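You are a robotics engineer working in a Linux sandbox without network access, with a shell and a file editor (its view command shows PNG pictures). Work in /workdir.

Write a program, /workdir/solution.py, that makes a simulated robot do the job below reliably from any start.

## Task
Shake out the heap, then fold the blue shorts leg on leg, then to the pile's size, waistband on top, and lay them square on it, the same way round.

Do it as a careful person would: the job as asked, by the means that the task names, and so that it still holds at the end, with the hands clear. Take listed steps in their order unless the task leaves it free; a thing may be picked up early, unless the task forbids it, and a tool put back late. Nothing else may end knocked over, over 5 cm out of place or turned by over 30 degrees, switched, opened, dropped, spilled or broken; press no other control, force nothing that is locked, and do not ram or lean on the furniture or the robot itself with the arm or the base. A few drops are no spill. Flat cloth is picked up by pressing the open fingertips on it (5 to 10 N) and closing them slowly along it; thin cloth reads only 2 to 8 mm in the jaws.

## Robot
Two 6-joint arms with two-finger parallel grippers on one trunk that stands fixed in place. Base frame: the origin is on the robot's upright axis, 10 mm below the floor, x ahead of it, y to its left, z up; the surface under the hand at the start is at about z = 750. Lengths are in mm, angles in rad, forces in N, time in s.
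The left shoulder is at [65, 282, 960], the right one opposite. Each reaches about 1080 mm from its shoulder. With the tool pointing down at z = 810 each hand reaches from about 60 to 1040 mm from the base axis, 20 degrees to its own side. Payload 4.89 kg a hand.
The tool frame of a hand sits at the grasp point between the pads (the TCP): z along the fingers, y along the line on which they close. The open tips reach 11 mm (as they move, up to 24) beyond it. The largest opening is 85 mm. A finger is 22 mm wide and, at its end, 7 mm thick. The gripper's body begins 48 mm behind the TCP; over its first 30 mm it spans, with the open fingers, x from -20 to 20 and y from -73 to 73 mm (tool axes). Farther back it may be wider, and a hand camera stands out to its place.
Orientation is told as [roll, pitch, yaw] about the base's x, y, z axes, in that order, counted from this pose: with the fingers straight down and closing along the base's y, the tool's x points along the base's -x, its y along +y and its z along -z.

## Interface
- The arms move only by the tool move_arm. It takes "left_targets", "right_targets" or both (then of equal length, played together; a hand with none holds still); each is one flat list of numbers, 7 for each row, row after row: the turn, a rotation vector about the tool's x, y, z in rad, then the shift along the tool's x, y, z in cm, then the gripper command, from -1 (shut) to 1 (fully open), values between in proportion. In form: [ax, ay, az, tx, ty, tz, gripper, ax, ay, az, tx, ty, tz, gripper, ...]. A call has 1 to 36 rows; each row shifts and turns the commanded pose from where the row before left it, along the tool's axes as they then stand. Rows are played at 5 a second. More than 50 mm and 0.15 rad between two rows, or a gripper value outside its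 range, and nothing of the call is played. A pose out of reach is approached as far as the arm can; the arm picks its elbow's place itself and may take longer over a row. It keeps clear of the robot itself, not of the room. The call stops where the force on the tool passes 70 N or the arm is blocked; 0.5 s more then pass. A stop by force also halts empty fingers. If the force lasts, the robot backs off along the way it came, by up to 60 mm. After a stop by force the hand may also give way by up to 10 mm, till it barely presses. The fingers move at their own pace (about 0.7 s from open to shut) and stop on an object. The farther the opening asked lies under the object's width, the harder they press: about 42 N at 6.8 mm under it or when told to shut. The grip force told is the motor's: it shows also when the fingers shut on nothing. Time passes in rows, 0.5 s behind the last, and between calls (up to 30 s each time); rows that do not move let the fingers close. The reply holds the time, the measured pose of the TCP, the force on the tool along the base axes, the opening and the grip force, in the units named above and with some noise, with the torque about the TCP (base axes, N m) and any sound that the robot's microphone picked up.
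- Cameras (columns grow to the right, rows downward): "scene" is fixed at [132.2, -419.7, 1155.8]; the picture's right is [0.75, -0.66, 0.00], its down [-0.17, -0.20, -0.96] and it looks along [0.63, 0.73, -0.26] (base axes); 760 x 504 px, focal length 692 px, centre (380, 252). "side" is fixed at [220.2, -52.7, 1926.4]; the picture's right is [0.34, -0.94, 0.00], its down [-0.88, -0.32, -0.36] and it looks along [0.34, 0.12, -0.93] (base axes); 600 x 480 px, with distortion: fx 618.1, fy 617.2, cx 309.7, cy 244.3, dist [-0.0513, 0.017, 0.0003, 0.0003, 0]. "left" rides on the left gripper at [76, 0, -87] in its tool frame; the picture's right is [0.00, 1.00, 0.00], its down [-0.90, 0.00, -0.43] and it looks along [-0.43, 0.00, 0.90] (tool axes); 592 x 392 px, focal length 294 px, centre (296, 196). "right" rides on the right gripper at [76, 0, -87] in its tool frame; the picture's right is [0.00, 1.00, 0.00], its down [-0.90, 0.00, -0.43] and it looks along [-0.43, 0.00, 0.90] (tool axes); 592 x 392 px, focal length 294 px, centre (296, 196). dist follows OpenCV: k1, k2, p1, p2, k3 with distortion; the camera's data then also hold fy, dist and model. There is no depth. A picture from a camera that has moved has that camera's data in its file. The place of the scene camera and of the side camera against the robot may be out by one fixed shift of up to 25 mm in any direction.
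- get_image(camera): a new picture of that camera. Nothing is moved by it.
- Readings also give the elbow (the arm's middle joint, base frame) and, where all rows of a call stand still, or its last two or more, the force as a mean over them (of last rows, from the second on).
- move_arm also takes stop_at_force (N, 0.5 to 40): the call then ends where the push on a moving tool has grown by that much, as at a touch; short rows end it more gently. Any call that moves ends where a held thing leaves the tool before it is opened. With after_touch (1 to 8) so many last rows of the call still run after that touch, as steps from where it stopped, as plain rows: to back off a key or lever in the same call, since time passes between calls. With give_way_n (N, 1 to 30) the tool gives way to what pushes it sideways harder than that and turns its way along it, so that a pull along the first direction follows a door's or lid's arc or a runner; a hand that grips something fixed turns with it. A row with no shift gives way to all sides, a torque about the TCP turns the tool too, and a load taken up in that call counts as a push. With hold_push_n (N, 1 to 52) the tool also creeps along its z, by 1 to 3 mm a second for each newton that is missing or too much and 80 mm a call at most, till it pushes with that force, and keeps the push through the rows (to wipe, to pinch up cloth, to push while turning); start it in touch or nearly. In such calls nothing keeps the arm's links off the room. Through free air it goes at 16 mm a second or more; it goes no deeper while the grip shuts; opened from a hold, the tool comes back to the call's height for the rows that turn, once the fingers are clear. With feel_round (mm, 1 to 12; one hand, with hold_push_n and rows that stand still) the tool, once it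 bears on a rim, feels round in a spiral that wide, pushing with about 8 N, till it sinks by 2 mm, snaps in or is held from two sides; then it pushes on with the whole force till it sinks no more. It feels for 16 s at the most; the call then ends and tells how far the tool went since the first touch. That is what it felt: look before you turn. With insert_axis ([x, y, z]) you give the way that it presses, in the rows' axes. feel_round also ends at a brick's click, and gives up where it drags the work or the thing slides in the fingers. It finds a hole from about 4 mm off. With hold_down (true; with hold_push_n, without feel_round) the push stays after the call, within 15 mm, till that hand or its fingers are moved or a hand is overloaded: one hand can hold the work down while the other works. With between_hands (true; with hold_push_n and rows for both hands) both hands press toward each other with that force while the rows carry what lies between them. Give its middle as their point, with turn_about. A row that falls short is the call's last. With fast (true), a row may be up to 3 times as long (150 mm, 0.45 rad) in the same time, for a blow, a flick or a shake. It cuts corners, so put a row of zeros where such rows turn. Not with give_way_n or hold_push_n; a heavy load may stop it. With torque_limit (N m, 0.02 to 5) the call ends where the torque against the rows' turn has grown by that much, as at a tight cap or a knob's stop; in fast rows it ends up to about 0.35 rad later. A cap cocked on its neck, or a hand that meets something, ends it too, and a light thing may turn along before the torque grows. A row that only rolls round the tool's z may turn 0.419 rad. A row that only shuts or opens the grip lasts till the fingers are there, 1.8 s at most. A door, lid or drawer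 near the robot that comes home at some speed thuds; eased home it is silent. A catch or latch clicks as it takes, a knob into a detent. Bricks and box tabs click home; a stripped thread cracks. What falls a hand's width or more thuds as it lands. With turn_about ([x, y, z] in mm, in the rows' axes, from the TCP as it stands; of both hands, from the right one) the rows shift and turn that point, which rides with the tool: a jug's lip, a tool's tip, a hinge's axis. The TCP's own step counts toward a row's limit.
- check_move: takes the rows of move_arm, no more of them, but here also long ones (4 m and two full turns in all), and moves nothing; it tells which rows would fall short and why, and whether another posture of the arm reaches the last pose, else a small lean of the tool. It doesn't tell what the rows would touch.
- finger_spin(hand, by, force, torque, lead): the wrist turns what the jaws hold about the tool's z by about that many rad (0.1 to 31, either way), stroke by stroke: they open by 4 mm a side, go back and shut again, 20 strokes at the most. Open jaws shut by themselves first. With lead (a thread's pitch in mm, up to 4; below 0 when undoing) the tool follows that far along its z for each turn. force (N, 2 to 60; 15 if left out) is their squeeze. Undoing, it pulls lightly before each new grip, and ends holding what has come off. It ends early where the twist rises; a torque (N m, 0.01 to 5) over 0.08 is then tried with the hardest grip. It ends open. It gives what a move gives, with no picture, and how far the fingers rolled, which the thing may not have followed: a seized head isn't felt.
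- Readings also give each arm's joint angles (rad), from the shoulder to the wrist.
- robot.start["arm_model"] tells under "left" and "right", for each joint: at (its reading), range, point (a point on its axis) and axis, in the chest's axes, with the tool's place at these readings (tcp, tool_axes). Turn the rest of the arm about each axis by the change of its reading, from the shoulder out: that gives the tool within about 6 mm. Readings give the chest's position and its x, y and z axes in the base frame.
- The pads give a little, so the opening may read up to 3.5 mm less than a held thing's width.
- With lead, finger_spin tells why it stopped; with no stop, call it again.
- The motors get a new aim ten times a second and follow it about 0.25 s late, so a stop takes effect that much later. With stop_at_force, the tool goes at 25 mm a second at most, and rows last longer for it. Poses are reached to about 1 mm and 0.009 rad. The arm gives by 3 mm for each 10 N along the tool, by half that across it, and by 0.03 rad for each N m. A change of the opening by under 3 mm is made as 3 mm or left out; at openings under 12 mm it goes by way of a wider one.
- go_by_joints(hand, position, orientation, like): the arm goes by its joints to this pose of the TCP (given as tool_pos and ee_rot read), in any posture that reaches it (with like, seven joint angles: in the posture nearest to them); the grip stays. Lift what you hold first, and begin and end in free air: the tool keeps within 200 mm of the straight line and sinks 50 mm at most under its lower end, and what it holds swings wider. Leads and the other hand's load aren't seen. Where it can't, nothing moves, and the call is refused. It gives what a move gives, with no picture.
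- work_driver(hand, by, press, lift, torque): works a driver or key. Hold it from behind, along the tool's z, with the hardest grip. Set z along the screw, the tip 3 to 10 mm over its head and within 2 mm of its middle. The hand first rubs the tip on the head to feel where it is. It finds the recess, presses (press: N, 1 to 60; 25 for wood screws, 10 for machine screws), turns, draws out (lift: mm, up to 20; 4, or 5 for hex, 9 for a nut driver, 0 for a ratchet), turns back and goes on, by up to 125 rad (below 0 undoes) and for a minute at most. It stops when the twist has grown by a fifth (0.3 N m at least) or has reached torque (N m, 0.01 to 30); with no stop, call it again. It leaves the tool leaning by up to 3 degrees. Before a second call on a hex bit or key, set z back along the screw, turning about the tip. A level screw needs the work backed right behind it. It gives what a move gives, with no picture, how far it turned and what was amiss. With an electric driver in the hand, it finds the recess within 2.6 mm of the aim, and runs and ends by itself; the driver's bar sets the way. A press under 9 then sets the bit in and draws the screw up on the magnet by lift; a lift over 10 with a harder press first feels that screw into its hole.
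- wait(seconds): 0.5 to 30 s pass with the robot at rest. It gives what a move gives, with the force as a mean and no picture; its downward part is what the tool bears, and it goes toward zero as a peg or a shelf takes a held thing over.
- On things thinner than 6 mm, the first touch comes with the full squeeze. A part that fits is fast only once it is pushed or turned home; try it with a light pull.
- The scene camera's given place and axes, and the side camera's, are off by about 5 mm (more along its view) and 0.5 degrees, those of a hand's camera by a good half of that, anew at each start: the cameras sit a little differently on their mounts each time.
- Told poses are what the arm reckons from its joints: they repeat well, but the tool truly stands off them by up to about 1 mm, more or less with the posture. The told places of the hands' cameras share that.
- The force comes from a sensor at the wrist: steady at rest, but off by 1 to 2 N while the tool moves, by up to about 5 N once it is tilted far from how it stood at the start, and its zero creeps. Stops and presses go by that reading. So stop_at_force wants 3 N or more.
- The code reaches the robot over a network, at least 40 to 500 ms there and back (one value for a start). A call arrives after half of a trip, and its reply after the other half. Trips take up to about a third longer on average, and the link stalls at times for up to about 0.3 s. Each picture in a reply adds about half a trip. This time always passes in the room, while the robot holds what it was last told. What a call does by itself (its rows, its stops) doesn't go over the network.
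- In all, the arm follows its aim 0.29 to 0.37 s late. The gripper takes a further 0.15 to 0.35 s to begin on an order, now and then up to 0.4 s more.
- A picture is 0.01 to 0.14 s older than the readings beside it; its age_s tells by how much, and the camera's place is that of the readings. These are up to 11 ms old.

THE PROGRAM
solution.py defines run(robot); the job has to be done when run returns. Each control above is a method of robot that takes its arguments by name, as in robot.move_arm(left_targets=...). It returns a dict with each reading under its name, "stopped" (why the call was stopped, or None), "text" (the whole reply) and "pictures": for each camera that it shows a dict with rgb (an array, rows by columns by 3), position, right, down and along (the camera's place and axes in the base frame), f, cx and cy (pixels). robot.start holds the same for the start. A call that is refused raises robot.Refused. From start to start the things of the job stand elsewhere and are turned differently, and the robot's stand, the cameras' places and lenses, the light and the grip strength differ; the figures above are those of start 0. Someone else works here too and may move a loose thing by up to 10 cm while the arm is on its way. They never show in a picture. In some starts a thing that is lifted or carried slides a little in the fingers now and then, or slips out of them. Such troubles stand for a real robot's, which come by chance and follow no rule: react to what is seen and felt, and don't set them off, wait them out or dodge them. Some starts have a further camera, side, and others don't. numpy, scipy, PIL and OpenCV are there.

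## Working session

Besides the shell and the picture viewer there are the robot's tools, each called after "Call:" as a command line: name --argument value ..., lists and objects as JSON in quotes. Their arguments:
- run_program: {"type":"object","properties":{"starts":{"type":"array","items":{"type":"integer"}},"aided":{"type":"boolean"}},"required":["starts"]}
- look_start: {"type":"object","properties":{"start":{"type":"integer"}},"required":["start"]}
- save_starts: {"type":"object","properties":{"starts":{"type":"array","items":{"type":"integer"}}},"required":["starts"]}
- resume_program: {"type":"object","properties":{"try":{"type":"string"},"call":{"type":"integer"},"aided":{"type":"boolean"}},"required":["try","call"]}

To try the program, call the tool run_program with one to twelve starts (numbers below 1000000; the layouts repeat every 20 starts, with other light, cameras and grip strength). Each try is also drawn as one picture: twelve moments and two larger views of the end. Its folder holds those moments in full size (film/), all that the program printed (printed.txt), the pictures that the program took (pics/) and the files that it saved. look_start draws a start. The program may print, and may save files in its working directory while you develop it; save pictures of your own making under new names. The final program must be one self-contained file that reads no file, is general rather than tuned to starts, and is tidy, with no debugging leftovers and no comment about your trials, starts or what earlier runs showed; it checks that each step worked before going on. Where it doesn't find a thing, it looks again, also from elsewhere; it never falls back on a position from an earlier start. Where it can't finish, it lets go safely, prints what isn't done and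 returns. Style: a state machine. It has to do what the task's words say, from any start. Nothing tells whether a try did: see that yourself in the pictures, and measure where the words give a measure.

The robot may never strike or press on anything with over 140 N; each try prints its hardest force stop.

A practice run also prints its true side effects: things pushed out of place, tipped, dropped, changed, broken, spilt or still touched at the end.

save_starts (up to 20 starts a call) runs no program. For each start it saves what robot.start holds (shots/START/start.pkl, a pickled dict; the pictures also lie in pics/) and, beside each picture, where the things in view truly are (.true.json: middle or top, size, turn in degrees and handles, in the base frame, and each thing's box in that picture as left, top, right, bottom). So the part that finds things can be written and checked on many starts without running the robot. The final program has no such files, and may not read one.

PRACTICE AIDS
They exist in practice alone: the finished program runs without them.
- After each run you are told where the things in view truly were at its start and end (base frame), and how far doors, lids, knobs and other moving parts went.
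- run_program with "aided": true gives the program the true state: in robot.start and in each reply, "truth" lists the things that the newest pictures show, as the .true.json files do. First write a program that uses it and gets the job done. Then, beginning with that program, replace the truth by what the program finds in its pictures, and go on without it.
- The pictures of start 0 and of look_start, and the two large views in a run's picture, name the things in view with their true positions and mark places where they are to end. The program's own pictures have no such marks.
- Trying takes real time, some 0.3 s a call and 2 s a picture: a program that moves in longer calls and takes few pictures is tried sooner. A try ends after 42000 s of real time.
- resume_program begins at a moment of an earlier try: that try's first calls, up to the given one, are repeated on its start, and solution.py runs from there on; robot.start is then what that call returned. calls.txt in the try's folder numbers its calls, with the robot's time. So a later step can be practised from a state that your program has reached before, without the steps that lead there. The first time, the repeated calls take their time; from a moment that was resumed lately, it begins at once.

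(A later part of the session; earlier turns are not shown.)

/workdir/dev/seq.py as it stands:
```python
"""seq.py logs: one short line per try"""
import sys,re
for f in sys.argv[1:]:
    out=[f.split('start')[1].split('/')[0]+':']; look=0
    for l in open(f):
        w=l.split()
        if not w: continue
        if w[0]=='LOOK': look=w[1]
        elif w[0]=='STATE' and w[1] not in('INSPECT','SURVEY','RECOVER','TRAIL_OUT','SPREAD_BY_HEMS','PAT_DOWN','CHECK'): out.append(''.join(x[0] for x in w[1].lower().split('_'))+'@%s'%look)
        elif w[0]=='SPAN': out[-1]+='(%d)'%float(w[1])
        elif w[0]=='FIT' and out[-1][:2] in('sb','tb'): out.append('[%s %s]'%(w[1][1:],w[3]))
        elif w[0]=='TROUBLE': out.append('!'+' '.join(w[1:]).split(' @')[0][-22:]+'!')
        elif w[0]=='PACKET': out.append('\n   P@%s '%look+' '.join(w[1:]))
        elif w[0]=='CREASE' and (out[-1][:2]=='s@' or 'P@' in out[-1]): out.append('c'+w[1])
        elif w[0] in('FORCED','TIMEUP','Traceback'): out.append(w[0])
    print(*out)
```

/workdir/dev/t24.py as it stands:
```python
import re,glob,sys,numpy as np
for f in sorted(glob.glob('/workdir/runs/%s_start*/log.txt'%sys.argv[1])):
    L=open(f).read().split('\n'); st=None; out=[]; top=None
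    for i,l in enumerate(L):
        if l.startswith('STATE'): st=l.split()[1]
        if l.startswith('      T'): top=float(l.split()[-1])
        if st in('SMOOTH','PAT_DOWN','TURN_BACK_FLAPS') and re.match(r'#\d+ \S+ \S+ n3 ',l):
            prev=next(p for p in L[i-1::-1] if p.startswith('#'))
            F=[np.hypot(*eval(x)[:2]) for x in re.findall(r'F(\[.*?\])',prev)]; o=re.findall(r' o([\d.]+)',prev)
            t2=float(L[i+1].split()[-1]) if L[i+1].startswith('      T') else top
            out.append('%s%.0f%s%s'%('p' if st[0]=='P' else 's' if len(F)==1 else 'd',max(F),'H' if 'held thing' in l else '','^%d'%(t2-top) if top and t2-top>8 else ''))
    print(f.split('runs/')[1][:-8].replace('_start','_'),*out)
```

Call:
run_program --starts '[132,133,134,135,136,137,138,139,140,141,146,149]' --aided true

```text
start 132: the program ran to its end; ended at 1053 s after 451 calls; force stops 0; side effects: none; picture: runs/016_start132/film.png
truly, at the start (base frame, mm): blue shorts middle [625.0, 82.0, 777.0], its own corners (two of the hem, then the upper outer ends) [[601.0, 128.0, 748.0], [602.0, 15.0, 748.0], [576.0, 21.0, 775.0], [571.0, 99.0, 748.0]], the middle of its top edge [653.0, 0.0, 796.0], 21% lying open; folded shorts middle [457.0, 430.0, 779.0], turned -69.0 degrees; folded shorts middle [453.0, 426.0, 763.0], turned -71.0 degrees; work board middle [463.0, 430.0, 751.0], turned -70.0 degrees
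truly, at the end (base frame, mm): blue shorts middle [445.0, 446.0, 798.0], its own corners (two of the hem, then the upper outer ends) [[571.0, 313.0, 789.0], [534.0, 315.0, 789.0], [576.0, 452.0, 827.0], [591.0, 478.0, 797.0]], the middle of its top edge [537.0, 613.0, 806.0], 30% lying open; letter box door of flat 6 middle [357.0, -528.0, 1138.0], turned to 0.0 degrees (shut 0.0, open 88.0); letter flap of flat 5 middle [626.0, -503.0, 1171.0], turned to -0.0 degrees (shut 0.0, open 80.0)
truly, parts that move: letter box door of flat 6 turns from 0 (shut) to 88 (open) degrees: 0 at the start, 0 to 0 on the way, 0 at the end; letter flap of flat 5 turns from 0 (shut) to 80 (open) degrees: -0 at the start, -0 to -0 on the way, -0 at the end; letter box door of flat 8 turns from 0 (shut) to 88 (open) degrees: 0 at the start, 0 to 0 on the way, 0 at the end; letter box lock of flat 7 turns from 0 (shut) to 90 (open) degrees: 0 at the start, 0 to 0 on the way, 0 at the end; letter flap of flat 8 turns from 0 (shut) to 80 (open) degrees: -0 at the start, -0 to -0 on the way, -0 at the end; letter box lock of flat 8 turns from 0 (shut) to 90 (open) degrees: 0 at the start, 0 to 0 on the way, 0 at the end; letter box door of flat 7 turns from 0 (shut) to 88 (open) degrees: 0 at the start, 0 to 0 on the way, 0 at the end; letter flap of flat 7 turns from 0 (shut) to 80 (open) degrees: -0 at the start, -0 to -0 on the way, -0 at the end

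start 133: the program ran to its end; ended at 893 s after 367 calls; force stops 0; side effects: none; picture: runs/016_start133/film.png
truly, at the start (base frame, mm): blue shorts middle [610.0, -26.0, 779.0], its own corners (two of the hem, then the upper outer ends) [[630.0, -75.0, 750.0], [639.0, 38.0, 750.0], [665.0, 30.0, 777.0], [662.0, -49.0, 750.0]], the middle of its top edge [590.0, 57.0, 798.0], 21% lying open; folded shorts middle [446.0, 331.0, 782.0], turned -101.0 degrees; folded shorts middle [441.0, 329.0, 765.0], turned -104.0 degrees; work board middle [451.0, 328.0, 753.0], turned -102.0 degrees
truly, at the end (base frame, mm): blue shorts middle [577.0, -172.0, 753.0], its own corners (two of the hem, then the upper outer ends) [[413.0, -386.0, 750.0], [322.0, 98.0, 755.0], [776.0, 31.0, 765.0], [792.0, -333.0, 773.0]], the middle of its top edge [808.0, -157.0, 752.0], 89% lying open
truly, parts that move: letter box door of flat 8 turns from 0 (shut) to 88 (open) degrees: 0 at the start, 0 to 0 on the way, 0 at the end; letter box lock of flat 7 turns from 0 (shut) to 90 (open) degrees: 0 at the start, 0 to 0 on the way, 0 at the end; letter box door of flat 7 turns from 0 (shut) to 88 (open) degrees: 0 at the start, 0 to 0 on the way, 0 at the end; letter flap of flat 7 turns from 0 (shut) to 80 (open) degrees: -0 at the start, -0 to -0 on the way, -0 at the end; letter box door of flat 5 turns from 0 (shut) to 88 (open) degrees: 0 at the start, 0 to 0 on the way, 0 at the end
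dev time up

start 134: the program ran to its end; ended at 1038 s after 429 calls; force stops 0; side effects: none; picture: runs/016_start134/film.png
truly, at the start (base frame, mm): blue shorts middle [615.0, 52.0, 763.0], its own corners (two of the hem, then the upper outer ends) [[664.0, 43.0, 732.0], [652.0, 160.0, 732.0], [543.0, 167.0, 735.0], [525.0, 18.0, 733.0]], the middle of its top edge [590.0, 126.0, 732.0], 18% lying open; letter flap of flat 7 middle [578.0, -508.0, 1030.0], turned to -0.0 degrees (shut 0.0, open 80.0); letter box door of flat 5 middle [577.0, -507.0, 1122.0], turned to 0.0 degrees (shut 0.0, open 88.0); letter box door of flat 7 middle [577.0, -507.0, 997.0], turned to 0.0 degrees (shut 0.0, open 88.0); letter flap of flat 5 middle [578.0, -508.0, 1155.0], turned to -0.0 degrees (shut 0.0, open 80.0); letter box lock of flat 5 middle [478.0, -526.0, 1105.0], turned to 0.0 degrees (shut 0.0, open 90.0); folded shorts middle [433.0, 435.0, 763.0], turned -89.0 degrees; letter box lock of flat 7 middle [478.0, -526.0, 980.0], turned to 0.0 degrees (shut 0.0, open 90.0); folded shorts middle [426.0, 424.0, 747.0], turned -91.0 degrees; work board middle [439.0, 433.0, 735.0], turned -90.0 degrees; letter flap of flat 8 middle [308.0, -521.0, 1030.0], turned to -0.0 degrees (shut 0.0, open 80.0); letter box door of flat 6 middle [308.0, -521.0, 1122.0], turned to 0.0 degrees (shut 0.0, open 88.0); letter box door of flat 8 middle [308.0, -521.0, 997.0], turned to 0.0 degrees (shut 0.0, open 88.0); letter flap of flat 6 middle [308.0, -521.0, 1155.0], turned to -0.0 degrees (shut 0.0, open 80.0)
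truly, at the end (base frame, mm): blue shorts middle [420.0, 451.0, 782.0], its own corners (two of the hem, then the upper outer ends) [[441.0, 311.0, 773.0], [510.0, 286.0, 772.0], [561.0, 395.0, 786.0], [545.0, 404.0, 791.0]], the middle of its top edge [582.0, 572.0, 790.0], 31% lying open; letter flap of flat 6 middle [308.0, -521.0, 1155.0], turned to -0.0 degrees (shut 0.0, open 80.0); letter flap of flat 5 middle [578.0, -508.0, 1155.0], turned to -0.0 degrees (shut 0.0, open 80.0); letter box door of flat 6 middle [308.0, -521.0, 1122.0], turned to 0.0 degrees (shut 0.0, open 88.0)
truly, parts that move: letter flap of flat 7 turns from 0 (shut) to 80 (open) degrees: -0 at the start, -0 to -0 on the way, -0 at the end; letter box door of flat 5 turns from 0 (shut) to 88 (open) degrees: 0 at the start, 0 to 0 on the way, 0 at the end; letter box door of flat 7 turns from 0 (shut) to 88 (open) degrees: 0 at the start, 0 to 0 on the way, 0 at the end; letter flap of flat 5 turns from 0 (shut) to 80 (open) degrees: -0 at the start, -0 to -0 on the way, -0 at the end; letter box lock of flat 5 turns from 0 (shut) to 90 (open) degrees: 0 at the start, 0 to 0 on the way, 0 at the end; letter box lock of flat 7 turns from 0 (shut) to 90 (open) degrees: 0 at the start, 0 to 0 on the way, 0 at the end; letter flap of flat 8 turns from 0 (shut) to 80 (open) degrees: -0 at the start, -0 to -0 on the way, -0 at the end; letter box door of flat 6 turns from 0 (shut) to 88 (open) degrees: 0 at the start, 0 to 0 on the way, 0 at the end

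start 135: the program ran to its end; ended at 867 s after 369 calls; force stops 0; side effects: none; picture: runs/016_start135/film.png
truly, at the start (base frame, mm): blue shorts middle [586.0, -12.0, 779.0], its own corners (two of the hem, then the upper outer ends) [[566.0, 36.0, 750.0], [557.0, -77.0, 750.0], [531.0, -68.0, 777.0], [534.0, 10.0, 750.0]], the middle of its top edge [606.0, -96.0, 798.0], 21% lying open; folded shorts middle [392.0, 377.0, 782.0], turned -89.0 degrees; letter box door of flat 7 middle [535.0, -594.0, 1015.0], turned to 0.0 degrees (shut 0.0, open 88.0); letter flap of flat 7 middle [535.0, -595.0, 1049.0], turned to -0.0 degrees (shut 0.0, open 80.0); folded shorts middle [385.0, 363.0, 765.0], turned -92.0 degrees; work board middle [397.0, 375.0, 753.0], turned -90.0 degrees; letter box door of flat 5 middle [535.0, -594.0, 1140.0], turned to 0.0 degrees (shut 0.0, open 88.0); letter flap of flat 5 middle [535.0, -595.0, 1174.0], turned to -0.0 degrees (shut 0.0, open 80.0); guest towel middle [806.0, -536.0, 772.0], its own corners [[766.0, -537.0, 752.0], [892.0, -613.0, 751.0], [920.0, -488.0, 751.0], [649.0, -524.0, 751.0]], 26% lying open; letter box lock of flat 7 middle [435.0, -609.0, 998.0], turned to 0.0 degrees (shut 0.0, open 90.0); letter box lock of flat 5 middle [435.0, -609.0, 1123.0], turned to 0.0 degrees (shut 0.0, open 90.0)
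truly, at the end (base frame, mm): blue shorts middle [793.0, -255.0, 775.0], its own corners (two of the hem, then the upper outer ends) [[779.0, -328.0, 785.0], [819.0, -387.0, 752.0], [608.0, -208.0, 762.0], [650.0, -143.0, 776.0]], the middle of its top edge [711.0, -196.0, 750.0], 20% lying open
truly, parts that move: letter box door of flat 7 turns from 0 (shut) to 88 (open) degrees: 0 at the start, 0 to 0 on the way, 0 at the end; letter flap of flat 7 turns from 0 (shut) to 80 (open) degrees: -0 at the start, -0 to -0 on the way, -0 at the end; letter box door of flat 5 turns from 0 (shut) to 88 (open) degrees: 0 at the start, 0 to 0 on the way, 0 at the end; letter flap of flat 5 turns from 0 (shut) to 80 (open) degrees: -0 at the start, -0 to -0 on the way, -0 at the end; letter box lock of flat 7 turns from 0 (shut) to 90 (open) degrees: 0 at the start, 0 to 0 on the way, 0 at the end; letter box lock of flat 5 turns from 0 (shut) to 90 (open) degrees: 0 at the start, 0 to 0 on the way, 0 at the end; letter box door of flat 8 turns from 0 (shut) to 88 (open) degrees: 0 at the start, 0 to 0 on the way, 0 at the end; letter flap of flat 6 turns from 0 (shut) to 80 (open) degrees: -0 at the start, -0 to -0 on the way, -0 at the end
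dev time up

start 136: the program ran to its end; ended at 855 s after 340 calls; force stops 0; side effects: none; picture: runs/016_start136/film.png
truly, at the start (base frame, mm): blue shorts middle [629.0, 6.0, 779.0], its own corners (two of the hem, then the upper outer ends) [[648.0, -43.0, 750.0], [660.0, 70.0, 750.0], [685.0, 61.0, 777.0], [681.0, -17.0, 750.0]], the middle of its top edge [611.0, 90.0, 798.0], 21% lying open; folded shorts middle [471.0, 365.0, 781.0], turned -86.0 degrees; folded shorts middle [465.0, 355.0, 765.0], turned -89.0 degrees; work board middle [476.0, 363.0, 753.0], turned -87.0 degrees; letter flap of flat 7 middle [538.0, -563.0, 1048.0], turned to -0.0 degrees (shut 0.0, open 80.0); letter box door of flat 7 middle [538.0, -562.0, 1015.0], turned to 0.0 degrees (shut 0.0, open 88.0); letter box door of flat 5 middle [538.0, -562.0, 1140.0], turned to 0.0 degrees (shut 0.0, open 88.0); letter flap of flat 5 middle [538.0, -563.0, 1173.0], turned to -0.0 degrees (shut 0.0, open 80.0); letter box lock of flat 7 middle [438.0, -574.0, 998.0], turned to 0.0 degrees (shut 0.0, open 90.0); letter box lock of flat 5 middle [438.0, -574.0, 1123.0], turned to 0.0 degrees (shut 0.0, open 90.0)
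truly, at the end (base frame, mm): blue shorts middle [683.0, -56.0, 759.0], its own corners (two of the hem, then the upper outer ends) [[815.0, -333.0, 750.0], [707.0, 224.0, 752.0], [467.0, 79.0, 750.0], [532.0, -245.0, 759.0]], the middle of its top edge [508.0, -91.0, 750.0], 61% lying open
truly, parts that move: letter flap of flat 7 turns from 0 (shut) to 80 (open) degrees: -0 at the start, -0 to -0 on the way, -0 at the end; letter box door of flat 7 turns from 0 (shut) to 88 (open) degrees: 0 at the start, 0 to 0 on the way, -0 at the end; letter box door of flat 5 turns from 0 (shut) to 88 (open) degrees: 0 at the start, 0 to 0 on the way, 0 at the end; letter flap of flat 5 turns from 0 (shut) to 80 (open) degrees: -0 at the start, -0 to -0 on the way, -0 at the end; letter box lock of flat 7 turns from 0 (shut) to 90 (open) degrees: 0 at the start, 0 to 0 on the way, 0 at the end; letter box lock of flat 5 turns from 0 (shut) to 90 (open) degrees: 0 at the start, 0 to 0 on the way, 0 at the end; letter box door of flat 8 turns from 0 (shut) to 88 (open) degrees: 0 at the start, 0 to 0 on the way, -0 at the end; letter flap of flat 8 turns from 0 (shut) to 80 (open) degrees: -0 at the start, -0 to -0 on the way, -0 at the end
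dev time up

start 137: the program ran to its end; ended at 937 s after 361 calls; force stops 0; side effects: none; picture: runs/016_start137/film.png
truly, at the start (base frame, mm): blue shorts middle [641.0, -57.0, 775.0], its own corners (two of the hem, then the upper outer ends) [[688.0, -72.0, 743.0], [694.0, 45.0, 743.0], [588.0, 68.0, 746.0], [547.0, -76.0, 745.0]], the middle of its top edge [628.0, 21.0, 743.0], 18% lying open; folded shorts middle [493.0, 390.0, 775.0], turned -96.0 degrees; folded shorts middle [484.0, 378.0, 758.0], turned -99.0 degrees; work board middle [499.0, 387.0, 746.0], turned -97.0 degrees
truly, at the end (base frame, mm): blue shorts middle [434.0, 407.0, 794.0], its own corners (two of the hem, then the upper outer ends) [[502.0, 232.0, 790.0], [450.0, 263.0, 787.0], [582.0, 375.0, 811.0], [588.0, 391.0, 798.0]], the middle of its top edge [571.0, 542.0, 799.0], 30% lying open
truly, parts that move: letter box door of flat 8 turns from 0 (shut) to 88 (open) degrees: 0 at the start, 0 to 0 on the way, 0 at the end; letter box lock of flat 7 turns from 0 (shut) to 90 (open) degrees: 0 at the start, 0 to 0 on the way, 0 at the end; letter box door of flat 7 turns from 0 (shut) to 88 (open) degrees: 0 at the start, 0 to 0 on the way, 0 at the end; letter flap of flat 7 turns from 0 (shut) to 80 (open) degrees: -0 at the start, -0 to -0 on the way, -0 at the end; letter box door of flat 5 turns from 0 (shut) to 88 (open) degrees: 0 at the start, 0 to 0 on the way, 0 at the end

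start 138: the program ran to its end; ended at 940 s after 385 calls; force stops 0; side effects: none; picture: runs/016_start138/film.png
truly, at the start (base frame, mm): blue shorts middle [615.0, -28.0, 773.0], its own corners (two of the hem, then the upper outer ends) [[599.0, 22.0, 743.0], [581.0, -90.0, 743.0], [556.0, -79.0, 771.0], [565.0, -2.0, 743.0]], the middle of its top edge [628.0, -113.0, 791.0], 21% lying open; folded shorts middle [476.0, 335.0, 775.0], turned -89.0 degrees; folded shorts middle [470.0, 326.0, 758.0], turned -91.0 degrees; work board middle [482.0, 333.0, 746.0], turned -90.0 degrees; guest towel middle [790.0, -568.0, 765.0], its own corners [[750.0, -566.0, 745.0], [869.0, -652.0, 745.0], [908.0, -530.0, 745.0], [635.0, -544.0, 744.0]], 26% lying open
truly, at the end (base frame, mm): blue shorts middle [462.0, 351.0, 794.0], its own corners (two of the hem, then the upper outer ends) [[499.0, 164.0, 774.0], [530.0, 191.0, 785.0], [604.0, 322.0, 787.0], [619.0, 316.0, 805.0]], the middle of its top edge [606.0, 488.0, 809.0], 32% lying open
truly, parts that move: letter box door of flat 8 turns from 0 (shut) to 88 (open) degrees: 0 at the start, 0 to 0 on the way, 0 at the end; letter box lock of flat 7 turns from 0 (shut) to 90 (open) degrees: 0 at the start, 0 to 0 on the way, 0 at the end; letter box door of flat 7 turns from 0 (shut) to 88 (open) degrees: 0 at the start, 0 to 0 on the way, 0 at the end; letter flap of flat 7 turns from 0 (shut) to 80 (open) degrees: -0 at the start, -0 to -0 on the way, -0 at the end; letter box door of flat 5 turns from 0 (shut) to 88 (open) degrees: 0 at the start, 0 to 0 on the way, 0 at the end

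start 139: the program ran to its end; ended at 1032 s after 406 calls; force stops 0; side effects: none; picture: runs/016_start139/film.png
truly, at the start (base frame, mm): blue shorts middle [629.0, 21.0, 777.0], its own corners (two of the hem, then the upper outer ends) [[647.0, -28.0, 747.0], [660.0, 84.0, 747.0], [686.0, 74.0, 775.0], [680.0, -4.0, 747.0]], the middle of its top edge [612.0, 105.0, 796.0], 21% lying open; folded shorts middle [445.0, 421.0, 779.0], turned -82.0 degrees; folded shorts middle [442.0, 414.0, 762.0], turned -84.0 degrees; work board middle [451.0, 420.0, 750.0], turned -83.0 degrees; letter box door of flat 7 middle [528.0, -546.0, 1012.0], turned to 0.0 degrees (shut 0.0, open 88.0); letter flap of flat 7 middle [528.0, -547.0, 1046.0], turned to -0.0 degrees (shut 0.0, open 80.0); letter box door of flat 5 middle [528.0, -546.0, 1137.0], turned to 0.0 degrees (shut 0.0, open 88.0); letter flap of flat 5 middle [528.0, -547.0, 1171.0], turned to -0.0 degrees (shut 0.0, open 80.0); letter box lock of flat 7 middle [427.0, -556.0, 996.0], turned to 0.0 degrees (shut 0.0, open 90.0); letter box lock of flat 5 middle [427.0, -556.0, 1121.0], turned to 0.0 degrees (shut 0.0, open 90.0); guest towel middle [801.0, -499.0, 769.0], its own corners [[760.0, -498.0, 749.0], [883.0, -579.0, 749.0], [916.0, -456.0, 749.0], [644.0, -481.0, 749.0]], 26% lying open
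truly, at the end (base frame, mm): blue shorts middle [427.0, 443.0, 798.0], its own corners (two of the hem, then the upper outer ends) [[512.0, 301.0, 802.0], [477.0, 284.0, 792.0], [580.0, 402.0, 813.0], [554.0, 435.0, 789.0]], the middle of its top edge [561.0, 583.0, 808.0], 31% lying open; letter flap of flat 5 middle [528.0, -547.0, 1171.0], turned to -0.0 degrees (shut 0.0, open 80.0)
truly, parts that move: letter box door of flat 7 turns from 0 (shut) to 88 (open) degrees: 0 at the start, 0 to 0 on the way, 0 at the end; letter flap of flat 7 turns from 0 (shut) to 80 (open) degrees: -0 at the start, -0 to -0 on the way, -0 at the end; letter box door of flat 5 turns from 0 (shut) to 88 (open) degrees: 0 at the start, 0 to 0 on the way, 0 at the end; letter flap of flat 5 turns from 0 (shut) to 80 (open) degrees: -0 at the start, -0 to -0 on the way, -0 at the end; letter box lock of flat 7 turns from 0 (shut) to 90 (open) degrees: 0 at the start, 0 to 0 on the way, 0 at the end; letter box lock of flat 5 turns from 0 (shut) to 90 (open) degrees: 0 at the start, 0 to 0 on the way, 0 at the end; letter box door of flat 8 turns from 0 (shut) to 88 (open) degrees: 0 at the start, 0 to 0 on the way, 0 at the end; letter flap of flat 8 turns from 0 (shut) to 80 (open) degrees: -0 at the start, -0 to -0 on the way, -0 at the end

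start 140: the program ran to its end; ended at 1049 s after 400 calls; force stops 0; side effects: none; picture: runs/016_start140/film.png
truly, at the start (base frame, mm): blue shorts middle [625.0, 83.0, 772.0], its own corners (two of the hem, then the upper outer ends) [[602.0, 130.0, 742.0], [600.0, 17.0, 742.0], [574.0, 24.0, 770.0], [571.0, 102.0, 742.0]], the middle of its top edge [651.0, 1.0, 791.0], 21% lying open; letter box door of flat 7 middle [613.0, -501.0, 1007.0], turned to 0.0 degrees (shut 0.0, open 88.0); letter flap of flat 7 middle [614.0, -502.0, 1041.0], turned to -0.0 degrees (shut 0.0, open 80.0); folded shorts middle [436.0, 412.0, 774.0], turned -79.0 degrees; folded shorts middle [432.0, 403.0, 757.0], turned -81.0 degrees; letter box lock of flat 7 middle [515.0, -522.0, 991.0], turned to 0.0 degrees (shut 0.0, open 90.0); letter box door of flat 5 middle [613.0, -501.0, 1132.0], turned to 0.0 degrees (shut 0.0, open 88.0); work board middle [442.0, 411.0, 745.0], turned -80.0 degrees; letter box lock of flat 5 middle [515.0, -522.0, 1116.0], turned to 0.0 degrees (shut 0.0, open 90.0); letter flap of flat 5 middle [614.0, -502.0, 1166.0], turned to -0.0 degrees (shut 0.0, open 80.0); letter box door of flat 8 middle [344.0, -521.0, 1007.0], turned to 0.0 degrees (shut 0.0, open 88.0); letter flap of flat 8 middle [344.0, -521.0, 1041.0], turned to -0.0 degrees (shut 0.0, open 80.0)
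truly, at the end (base frame, mm): blue shorts middle [409.0, 431.0, 795.0], its own corners (two of the hem, then the upper outer ends) [[472.0, 316.0, 783.0], [507.0, 275.0, 789.0], [567.0, 431.0, 789.0], [546.0, 428.0, 791.0]], the middle of its top edge [531.0, 593.0, 802.0], 30% lying open; letter flap of flat 6 middle [344.0, -521.0, 1166.0], turned to -0.0 degrees (shut 0.0, open 80.0); letter box door of flat 6 middle [344.0, -521.0, 1132.0], turned to 0.0 degrees (shut 0.0, open 88.0); letter flap of flat 5 middle [614.0, -502.0, 1166.0], turned to -0.0 degrees (shut 0.0, open 80.0); letter box lock of flat 5 middle [515.0, -522.0, 1116.0], turned to 0.0 degrees (shut 0.0, open 90.0)
truly, parts that move: letter box door of flat 7 turns from 0 (shut) to 88 (open) degrees: 0 at the start, 0 to 0 on the way, 0 at the end; letter flap of flat 7 turns from 0 (shut) to 80 (open) degrees: -0 at the start, -0 to -0 on the way, -0 at the end; letter box lock of flat 7 turns from 0 (shut) to 90 (open) degrees: 0 at the start, 0 to 0 on the way, 0 at the end; letter box door of flat 5 turns from 0 (shut) to 88 (open) degrees: 0 at the start, 0 to 0 on the way, 0 at the end; letter box lock of flat 5 turns from 0 (shut) to 90 (open) degrees: 0 at the start, 0 to 0 on the way, 0 at the end; letter flap of flat 5 turns from 0 (shut) to 80 (open) degrees: -0 at the start, -0 to -0 on the way, -0 at the end; letter box door of flat 8 turns from 0 (shut) to 88 (open) degrees: 0 at the start, 0 to 0 on the way, 0 at the end; letter flap of flat 8 turns from 0 (shut) to 80 (open) degrees: -0 at the start, -0 to -0 on the way, -0 at the end

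start 141: the program ran to its end; ended at 874 s after 363 calls; force stops 0; side effects: none; picture: runs/016_start141/film.png
truly, at the start (base frame, mm): blue shorts middle [655.0, -136.0, 775.0], its own corners (two of the hem, then the upper outer ends) [[607.0, -121.0, 743.0], [605.0, -239.0, 743.0], [712.0, -259.0, 746.0], [748.0, -113.0, 745.0]], the middle of its top edge [670.0, -213.0, 743.0], 18% lying open; folded shorts middle [528.0, 194.0, 775.0], turned -95.0 degrees; folded shorts middle [519.0, 183.0, 758.0], turned -97.0 degrees; work board middle [533.0, 191.0, 746.0], turned -96.0 degrees; letter box door of flat 7 middle [542.0, -725.0, 1008.0], turned to 0.0 degrees (shut 0.0, open 88.0); letter flap of flat 7 middle [543.0, -726.0, 1042.0], turned to -0.0 degrees (shut 0.0, open 80.0); letter box lock of flat 7 middle [442.0, -731.0, 992.0], turned to 0.0 degrees (shut 0.0, open 90.0); letter box lock of flat 5 middle [442.0, -731.0, 1117.0], turned to 0.0 degrees (shut 0.0, open 90.0); letter box door of flat 5 middle [542.0, -725.0, 1133.0], turned to 0.0 degrees (shut 0.0, open 88.0); letter box door of flat 8 middle [273.0, -706.0, 1008.0], turned to 0.0 degrees (shut 0.0, open 88.0); letter flap of flat 5 middle [543.0, -726.0, 1167.0], turned to -0.0 degrees (shut 0.0, open 80.0); letter flap of flat 8 middle [273.0, -706.0, 1042.0], turned to -0.0 degrees (shut 0.0, open 80.0); letter box door of flat 6 middle [273.0, -706.0, 1133.0], turned to 0.0 degrees (shut 0.0, open 88.0); letter flap of flat 6 middle [273.0, -706.0, 1167.0], turned to -0.0 degrees (shut 0.0, open 80.0)
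truly, at the end (base frame, mm): blue shorts middle [514.0, 235.0, 795.0], its own corners (two of the hem, then the upper outer ends) [[544.0, 75.0, 784.0], [573.0, 81.0, 805.0], [656.0, 175.0, 792.0], [643.0, 163.0, 813.0]], the middle of its top edge [677.0, 334.0, 801.0], 30% lying open
truly, parts that move: letter box door of flat 7 turns from 0 (shut) to 88 (open) degrees: 0 at the start, 0 to 0 on the way, 0 at the end; letter flap of flat 7 turns from 0 (shut) to 80 (open) degrees: -0 at the start, -0 to -0 on the way, -0 at the end; letter box lock of flat 7 turns from 0 (shut) to 90 (open) degrees: 0 at the start, 0 to 0 on the way, 0 at the end; letter box lock of flat 5 turns from 0 (shut) to 90 (open) degrees: 0 at the start, 0 to 0 on the way, 0 at the end; letter box door of flat 5 turns from 0 (shut) to 88 (open) degrees: 0 at the start, 0 to 0 on the way, 0 at the end; letter box door of flat 8 turns from 0 (shut) to 88 (open) degrees: 0 at the start, 0 to 0 on the way, 0 at the end; letter flap of flat 5 turns from 0 (shut) to 80 (open) degrees: -0 at the start, -0 to -0 on the way, -0 at the end; letter flap of flat 8 turns from 0 (shut) to 80 (open) degrees: -0 at the start, -0 to -0 on the way, -0 at the end

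start 146: the program ran to its end; ended at 939 s after 355 calls; force stops 0; side effects: none; picture: runs/016_start146/film.png
truly, at the start (base frame, mm): blue shorts middle [604.0, 29.0, 774.0], its own corners (two of the hem, then the upper outer ends) [[585.0, 78.0, 744.0], [573.0, -34.0, 744.0], [548.0, -25.0, 772.0], [552.0, 53.0, 744.0]], the middle of its top edge [621.0, -55.0, 792.0], 21% lying open; folded shorts middle [464.0, 404.0, 776.0], turned -97.0 degrees; folded shorts middle [456.0, 398.0, 759.0], turned -99.0 degrees; work board middle [469.0, 400.0, 747.0], turned -98.0 degrees
truly, at the end (base frame, mm): blue shorts middle [444.0, 426.0, 794.0], its own corners (two of the hem, then the upper outer ends) [[471.0, 246.0, 803.0], [443.0, 246.0, 779.0], [579.0, 354.0, 813.0], [585.0, 367.0, 794.0]], the middle of its top edge [612.0, 523.0, 811.0], 31% lying open
truly, parts that move: letter box door of flat 8 turns from 0 (shut) to 88 (open) degrees: 0 at the start, 0 to 0 on the way, 0 at the end; letter box lock of flat 7 turns from 0 (shut) to 90 (open) degrees: 0 at the start, 0 to 0 on the way, 0 at the end; letter flap of flat 8 turns from 0 (shut) to 80 (open) degrees: -0 at the start, -0 to -0 on the way, -0 at the end; letter box door of flat 7 turns from 0 (shut) to 88 (open) degrees: 0 at the start, 0 to 0 on the way, 0 at the end; letter flap of flat 7 turns from 0 (shut) to 80 (open) degrees: -0 at the start, -0 to -0 on the way, -0 at the end; letter flap of flat 5 turns from 0 (shut) to 80 (open) degrees: -0 at the start, -0 to -0 on the way, -0 at the end; letter box door of flat 5 turns from 0 (shut) to 88 (open) degrees: 0 at the start, 0 to 0 on the way, 0 at the end

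start 149: the program ran to its end; ended at 941 s after 380 calls; force stops 0; side effects: none; picture: runs/016_start149/film.png
truly, at the start (base frame, mm): blue shorts middle [674.0, -104.0, 770.0], its own corners (two of the hem, then the upper outer ends) [[689.0, -154.0, 741.0], [710.0, -43.0, 741.0], [735.0, -54.0, 768.0], [724.0, -132.0, 741.0]], the middle of its top edge [664.0, -18.0, 789.0], 21% lying open; folded shorts middle [527.0, 263.0, 773.0], turned -99.0 degrees; folded shorts middle [518.0, 255.0, 756.0], turned -102.0 degrees; work board middle [532.0, 259.0, 744.0], turned -101.0 degrees; guest towel middle [808.0, -634.0, 763.0], its own corners [[768.0, -630.0, 743.0], [884.0, -720.0, 742.0], [926.0, -600.0, 742.0], [653.0, -605.0, 742.0]], 26% lying open
truly, at the end (base frame, mm): blue shorts middle [509.0, 285.0, 791.0], its own corners (two of the hem, then the upper outer ends) [[523.0, 117.0, 792.0], [560.0, 100.0, 788.0], [667.0, 255.0, 789.0], [618.0, 224.0, 799.0]], the middle of its top edge [646.0, 390.0, 818.0], 32% lying open
truly, parts that move: letter box door of flat 8 turns from 0 (shut) to 88 (open) degrees: 0 at the start, 0 to 0 on the way, 0 at the end; letter box door of flat 7 turns from 0 (shut) to 88 (open) degrees: 0 at the start, 0 to 0 on the way, 0 at the end; letter flap of flat 7 turns from 0 (shut) to 80 (open) degrees: -0 at the start, -0 to -0 on the way, -0 at the end; letter box lock of flat 7 turns from 0 (shut) to 90 (open) degrees: 0 at the start, 0 to 0 on the way, 0 at the end
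dev time up
```

```bash
cd /workdir; python3 dev/seq.py runs/016_start*/log.txt; for d in runs/016_start*; do echo -n "${d#*start}:$(grep -m1 STATE $d/log.txt | cut -d' ' -f3,4) "; done; echo; for d in runs/016_start*; do echo "${d#*start} $(grep -c "hold_push_n': 2, 'stop" $d/log.txt) $(grep -c "stop_at_force': 10} STOP" $d/log.txt)"; done | tr '\n' ';'; python3 dev/t24.py 016 | sed 's/ [pd][0-9]*H\?//g'
```

```text
132: tc@2 tc@3 tt@3(580) sbw@5(338) [.91 g-6,33] fl@6 s@7 s@8 c0.76 fop@9 
   P@12 [-4. 1. 6. 2.] turn -0.02 share 0.86 moved 0.01 c0.76 FORCED tc@13 ! pinch caught no cloth! tc@14 tt@14(580) tc@16 tt@16(504) th@18(579) sbw@19(361) !those of the waistband! tt@19(580) sbw@21(327) [.86 g-4,38] fl@22 s@23 s@24 c0.73 fop@25 
   P@28 [ 4. -4. 2. -6.] turn -0.02 share 0.90 moved 0.00 c0.80 FORCED tc@29 ! pinch caught no cloth! tc@30 ! pinch caught no cloth! tc@31 !ped out of the fingers! tc@32 tc@33 tt@33(580) sbw@35(333) [.80 g-3,58] sbw@36(337) [.82 g-11,21] fl@37 s@38 s@39 c0.75 fop@40 
   P@43 [ 5. -1. -8. 3.] turn 0.00 share 0.93 moved 0.01 c0.91
133: !ges are not to be seen! tc@3 tc@4 tt@4(580) th@6(580) sbw@7(333) [.82 g-16,65] sbw@8(311) [.74 g-12,41] fl@9 s@10 s@11 c1.01 fop@12 
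   P@15 [ 3. -5. 8. -2.] turn -0.01 share 0.88 moved 0.00 c0.55 FORCED tc@16 tt@16(580) tc@18 tt@18(580) sbw@20(341) [.70 g-8,76] sbw@21(321) [.78 g-5,33] fl@22 s@23 s@24 c0.65 fop@25 
   P@28 [ 3. -2. 11. 7.] turn -0.07 share 0.76 moved 0.00 c0.88 FORCED tc@29 tt@29(479) sbw@31 !e no room for the move! sbw@32 !e no room for the move! sbw@33 !e no room for the move! tc@34 tt@34(580) sbw@36(340) [.82 g-2,70] TIMEUP
134: tc@2 tc@3 tt@3(559) tc@5 tt@5(558) th@7(579) sbw@8(338) [.79 g-4,35] fl@9 s@10 s@11 c0.72 fop@12 
   P@15 [ 7. -2. 7. -1.] turn -0.08 share 0.91 moved 0.00 c0.74 FORCED tc@16 tt@16(493) th@18(580) sbw@19(342) [.69 g-7,36] fl@20 s@21 s@22 c0.72 fop@23 
   P@26 [ 10. -2. 3. -15.] turn -0.04 share 0.88 moved 0.00 c0.71 FORCED tc@27 tt@27(514) th@29(580) th@30(577) tc@31 tt@31(580) sbw@33(329) [.65 g-7,52] fl@34 s@35 s@36 c0.70 fop@37 
   P@40 [ 8. -5. 8. -9.] turn -0.07 share 0.80 moved 0.00 c0.82
135: tc@2 tc@3 tt@3(505) th@5(580) sbw@6(324) [.65 g-20,52] fl@7 s@8 s@9 c1.31 s@10 c0.63 fop@11 
   P@14 [-12. 1. 8. -8.] turn 0.00 share 0.91 moved 0.00 c0.62 FORCED tc@15 tt@15(580) th@17(600) sbw@18(340) [.88 g-4,19] fl@19 s@20 s@21 c0.64 fop@22 
   P@25 [ -9. 8. 6. -14.] turn 0.03 share 0.87 moved 0.00 c0.62 FORCED tc@26 !ped out of the fingers! tc@27 tc@28 tt@28 !orts is not to be seen! tc@32 tt@32 !orts is not to be seen! tc@34 tt@34 !orts is not to be seen! TIMEUP
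136: tc@2 tc@3 tt@3(563) tc@5 tt@5(564) th@7(580) sbw@8(326) [.79 g-1,25] fl@9 s@10 s@11 c0.61 fop@12 
   P@15 [ 3. -7. -3. 4.] turn -0.03 share 0.95 moved 0.00 c0.53 FORCED tc@16 tt@16(580) tc@18 tt@18(505) th@20(580) th@21 !ped out of the fingers! tt@21(449) !o not hold far corners! tt@22(492) tc@24 tt@24(580) tc@26 tt@26(422) !o not hold far corners! tt@27(580) th@29(579) TIMEUP
137: tc@2 tc@3 tt@3(580) sbw@5(322) [.40 g-109,193] sbw@6 !e no room for the move! sbw@7 !e no room for the move! sbw@8 !e no room for the move! tc@9 tt@9 !orts is not to be seen! tc@11 tt@11(408) !o not hold far corners! tt@12(480) sbw@14(314) [.33 g-90,212] sbw@15(308) [.81 g-8,24] fl@16 s@17 s@18 c0.61 fop@19 
   P@22 [ 4. -5. -3. -11.] turn 0.01 share 0.82 moved 0.00 c0.73 FORCED tc@23 ! pinch caught no cloth! tc@24 !e no room for the move! tc@25 tc@26 tt@26 !orts is not to be seen! tc@28 tt@28(576) sbw@30(322) [.78 g-3,49] fl@31 s@32 s@33 c1.07 fop@34 
   P@37 [-11. 3. 12. -4.] turn -0.00 share 0.84 moved 0.03 c0.86
138: tc@2 tc@3 !ped out of the fingers! tc@4 tc@5 tt@5(580) sbw@7(325) [.79 g-5,35] fl@8 s@9 s@10 c0.59 fop@11 
   P@14 [-1. -8. 6. 1.] turn -0.02 share 0.91 moved 0.00 c0.57 FORCED tc@15 tt@15(491) th@17(599) sbw@18(333) [.76 g-9,33] fl@19 s@20 s@21 c0.62 fop@22 
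   P@25 [ 10. -10. -1. 5.] turn -0.07 share 0.91 moved 0.00 c0.67 FORCED tc@26 tt@26(580) tc@28 tt@28(580) sbw@30(328) [.83 g-5,56] fl@31 s@32 s@33 c0.64 fop@34 
   P@37 [ 4. -1. -3. 8.] turn 0.02 share 0.87 moved 0.00 c0.58
139: tc@2 tc@3 !ped out of the fingers! tc@4 tc@5 tt@5(580) th@7(580) sbw@8(279) [.45 g-30,121] sbw@9 !e no room for the move! sbw@10(247) [.52 g-29,140] th@11(580) sbw@12(296) [.51 g-19,104] sbw@13(307) [.59 g-11,94] tc@14 tt@14(580) sbw@16(316) [.57 g-3,76] sbw@17(320) [.67 g-10,57] fl@18 s@19 s@20 c1.05 fop@21 
   P@24 [ -7. 5. 10. -13.] turn -0.04 share 0.91 moved 0.00 c1.12 FORCED tc@25 ! pinch caught no cloth! tc@26 tt@26(580) th@28(630) sbw@29(314) [.53 g-5,66] sbw@30(323) [.69 g-7,37] fl@31 s@32 s@33 c1.05 fop@34 
   P@37 [ -1. 9. 7. -14.] turn -0.04 share 0.94 moved 0.01 c1.00
140: tc@2 tc@3 tt@3(579) sbw@5(344) [.67 g-15,76] sbw@6(320) [.82 g-11,53] fl@7 s@8 s@9 c0.82 fop@10 
   P@13 [-3. -3. -4. -7.] turn 0.03 share 0.91 moved 0.00 c0.79 FORCED tc@14 ! pinch caught no cloth! tc@15 tt@15(580) tc@17 tt@17(513) th@19(580) sbw@20(331) [.74 g-14,47] fl@21 s@22 s@23 c0.91 fop@24 
   P@27 [ 1. -6. -1. -1.] turn 0.00 share 0.94 moved 0.00 c0.75 FORCED tc@28 tt@28(580) th@30(579) sbw@31(321) [.66 g-21,55] fl@32 s@33 s@34 c0.96 fop@35 
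   P@38 [ -9. 8. 0. -13.] turn 0.03 share 0.87 moved 0.00 c0.89
141: tc@2 tc@3 tt@3(513) th@5 !e no room for the move! th@6 !e no room for the move! th@7 !e no room for the move! tc@8 tt@8(580) sbw@10(319) [.63 g-7,55] sbw@11(312) [.66 g-12,92] th@12(580) sbw@13(327) [.64 g-8,61] sbw@14(324) [.79 g-5,33] fl@15 ! pinch caught no cloth! fl@16 s@17 s@18 c1.03 fop@19 
   P@22 [ 16. -5. -27. -9.] turn 0.01 share 0.88 moved 0.00 c0.82 !they are off its edges! tc@23 ! pinch caught no cloth! tc@24 ! pinch caught no cloth! tc@25 tt@25(580) th@27(600) sbw@28(330) [.72 g-11,76] sbw@29(339) [.85 g-6,46] fl@30 s@31 s@32 c0.74 fop@33 
   P@36 [ -8. 1. -1. -18.] turn 0.02 share 0.91 moved 0.00 c0.76
146: tc@2 tc@3 tt@3(580) sbw@5(339) [.91 g-6,33] fl@6 s@7 s@8 c0.82 fop@9 
   P@12 [ -2. 7. 3. -11.] turn 0.01 share 0.88 moved 0.00 c0.78 FORCED tc@13 tt@13(478) th@15(591) sbw@16(334) [.83 g-5,49] fl@17 s@18 s@19 c0.79 fop@20 
   P@23 [-1. -0. 8. -8.] turn -0.04 share 0.91 moved 0.00 c0.78 FORCED tc@24 tt@24(580) th@26(614) sbw@27(337) [.74 g-7,55] fl@28 s@29 s@30 c0.79 fop@31 
   P@34 [-3. -2. 8. 3.] turn -0.03 share 0.89 moved 0.00 c0.74
149: tc@2 tc@3 tt@3(577) sbw@5(330) [.85 g-7,54] fl@6 s@7 s@8 c0.77 fop@9 
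   P@12 [22. -3. -2. 5.] turn -0.06 share 0.72 moved 0.00 c0.53 !ey are not of its size! tc@13 ! pinch caught no cloth! tc@14 tt@14(580) th@16(579) sbw@17(326) [.71 g-7,46] fl@18 s@19 s@20 c0.67 fop@21 
   P@24 [ 9. 3. 2. -9.] turn -0.02 share 0.86 moved 0.02 c0.61 FORCED tc@25 tt@25(580) th@27(579) sbw@28(324) [.76 g-9,66] sbw@29(332) [.76 g-7,55] fl@30 s@31 s@32 c0.72 fop@33 
   P@36 [14. 4. -4. 5.] turn 0.03 share 0.76 moved 0.00 c0.58 !they are off its edges! TIMEUP
132:12 2 133:19 2 134:12 12 135:12 12 136:12 12 137:12 12 138:12 12 139:19 2 140:19 2 141:12 2 146:19 2 149:19 12 
132 9 6;133 6 5;134 9 5;135 9 6;136 3 1;137 6 6;138 9 3;139 6 3;140 9 7;141 6 5;146 9 6;149 9 7;016_132 s4 s0 s5 s4 s1 s4H s3 s1 s4
016_133 s3 s0 s2 s4 s5 s4
016_134 s2 s1 s2H s4 s0 s3 s2H s0 s3
016_135 s2 s0 s3 s4 s1 s5H s3 s2 s1
016_136 s3H s1 s1
016_137 s3 s4H s4 s3 s1 s5H
016_138 s1 s1 s1 s3 s1 s1 s2 s1 s2
016_139 s1 s5 s5 s1 s0 s2
016_140 s1 s1 s2 s0 s6 s2 s1 s1 s1
016_141 s1 s4 s3 s3 s2 s5
016_146 s2 s0 s3 s3 s4 s2 s2 s1 s3
016_149 s4 s0 s1 s3 s3^42 s2 s4 s4 s5
```

```bash
cd /workdir/dev; python3 packs.py ../v/a.png 6 320 $(for d in ../runs/016_start*; do awk -v d=$d '/^LOOK/{n=$2} /^PACKET/{printf "%s/look%02d.pkl ",d,n}' $d/log.txt; done) ../runs/016_start137/look35.pkl; grep -B3 -A2 "edges are not" ../runs/016_start133/log.txt | cut -c1-250
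```

```text
#5 t9.5 w8 n18 {'stop_at_force': 4} STOP stopped in row 11 (right hand): the force on the tool changed by as mu | r [346, -292, 760] F[0.4, -0.1, 0.3] o85.2
#6 t10.8 w9 n2   | r [346, -292, 760] F[0.1, -0.3, -0.4] o85.2
#7 t12.0 w10 n2   | r [346, -292, 791] F[-0.4, -0.4, 0.1] o85.2
TROUBLE the table's edges are not to be seen @ ['survey', 'find_room']
STATE SURVEY 19 2
#8 t15.2 w13 n11 {'fast': True}  | l [371, 211, 1379] F[0.5, 0.3, 0.2] o85.2 | r [371, -130, 1378] F[0.5, 0.0, 0.1] o85.2
```

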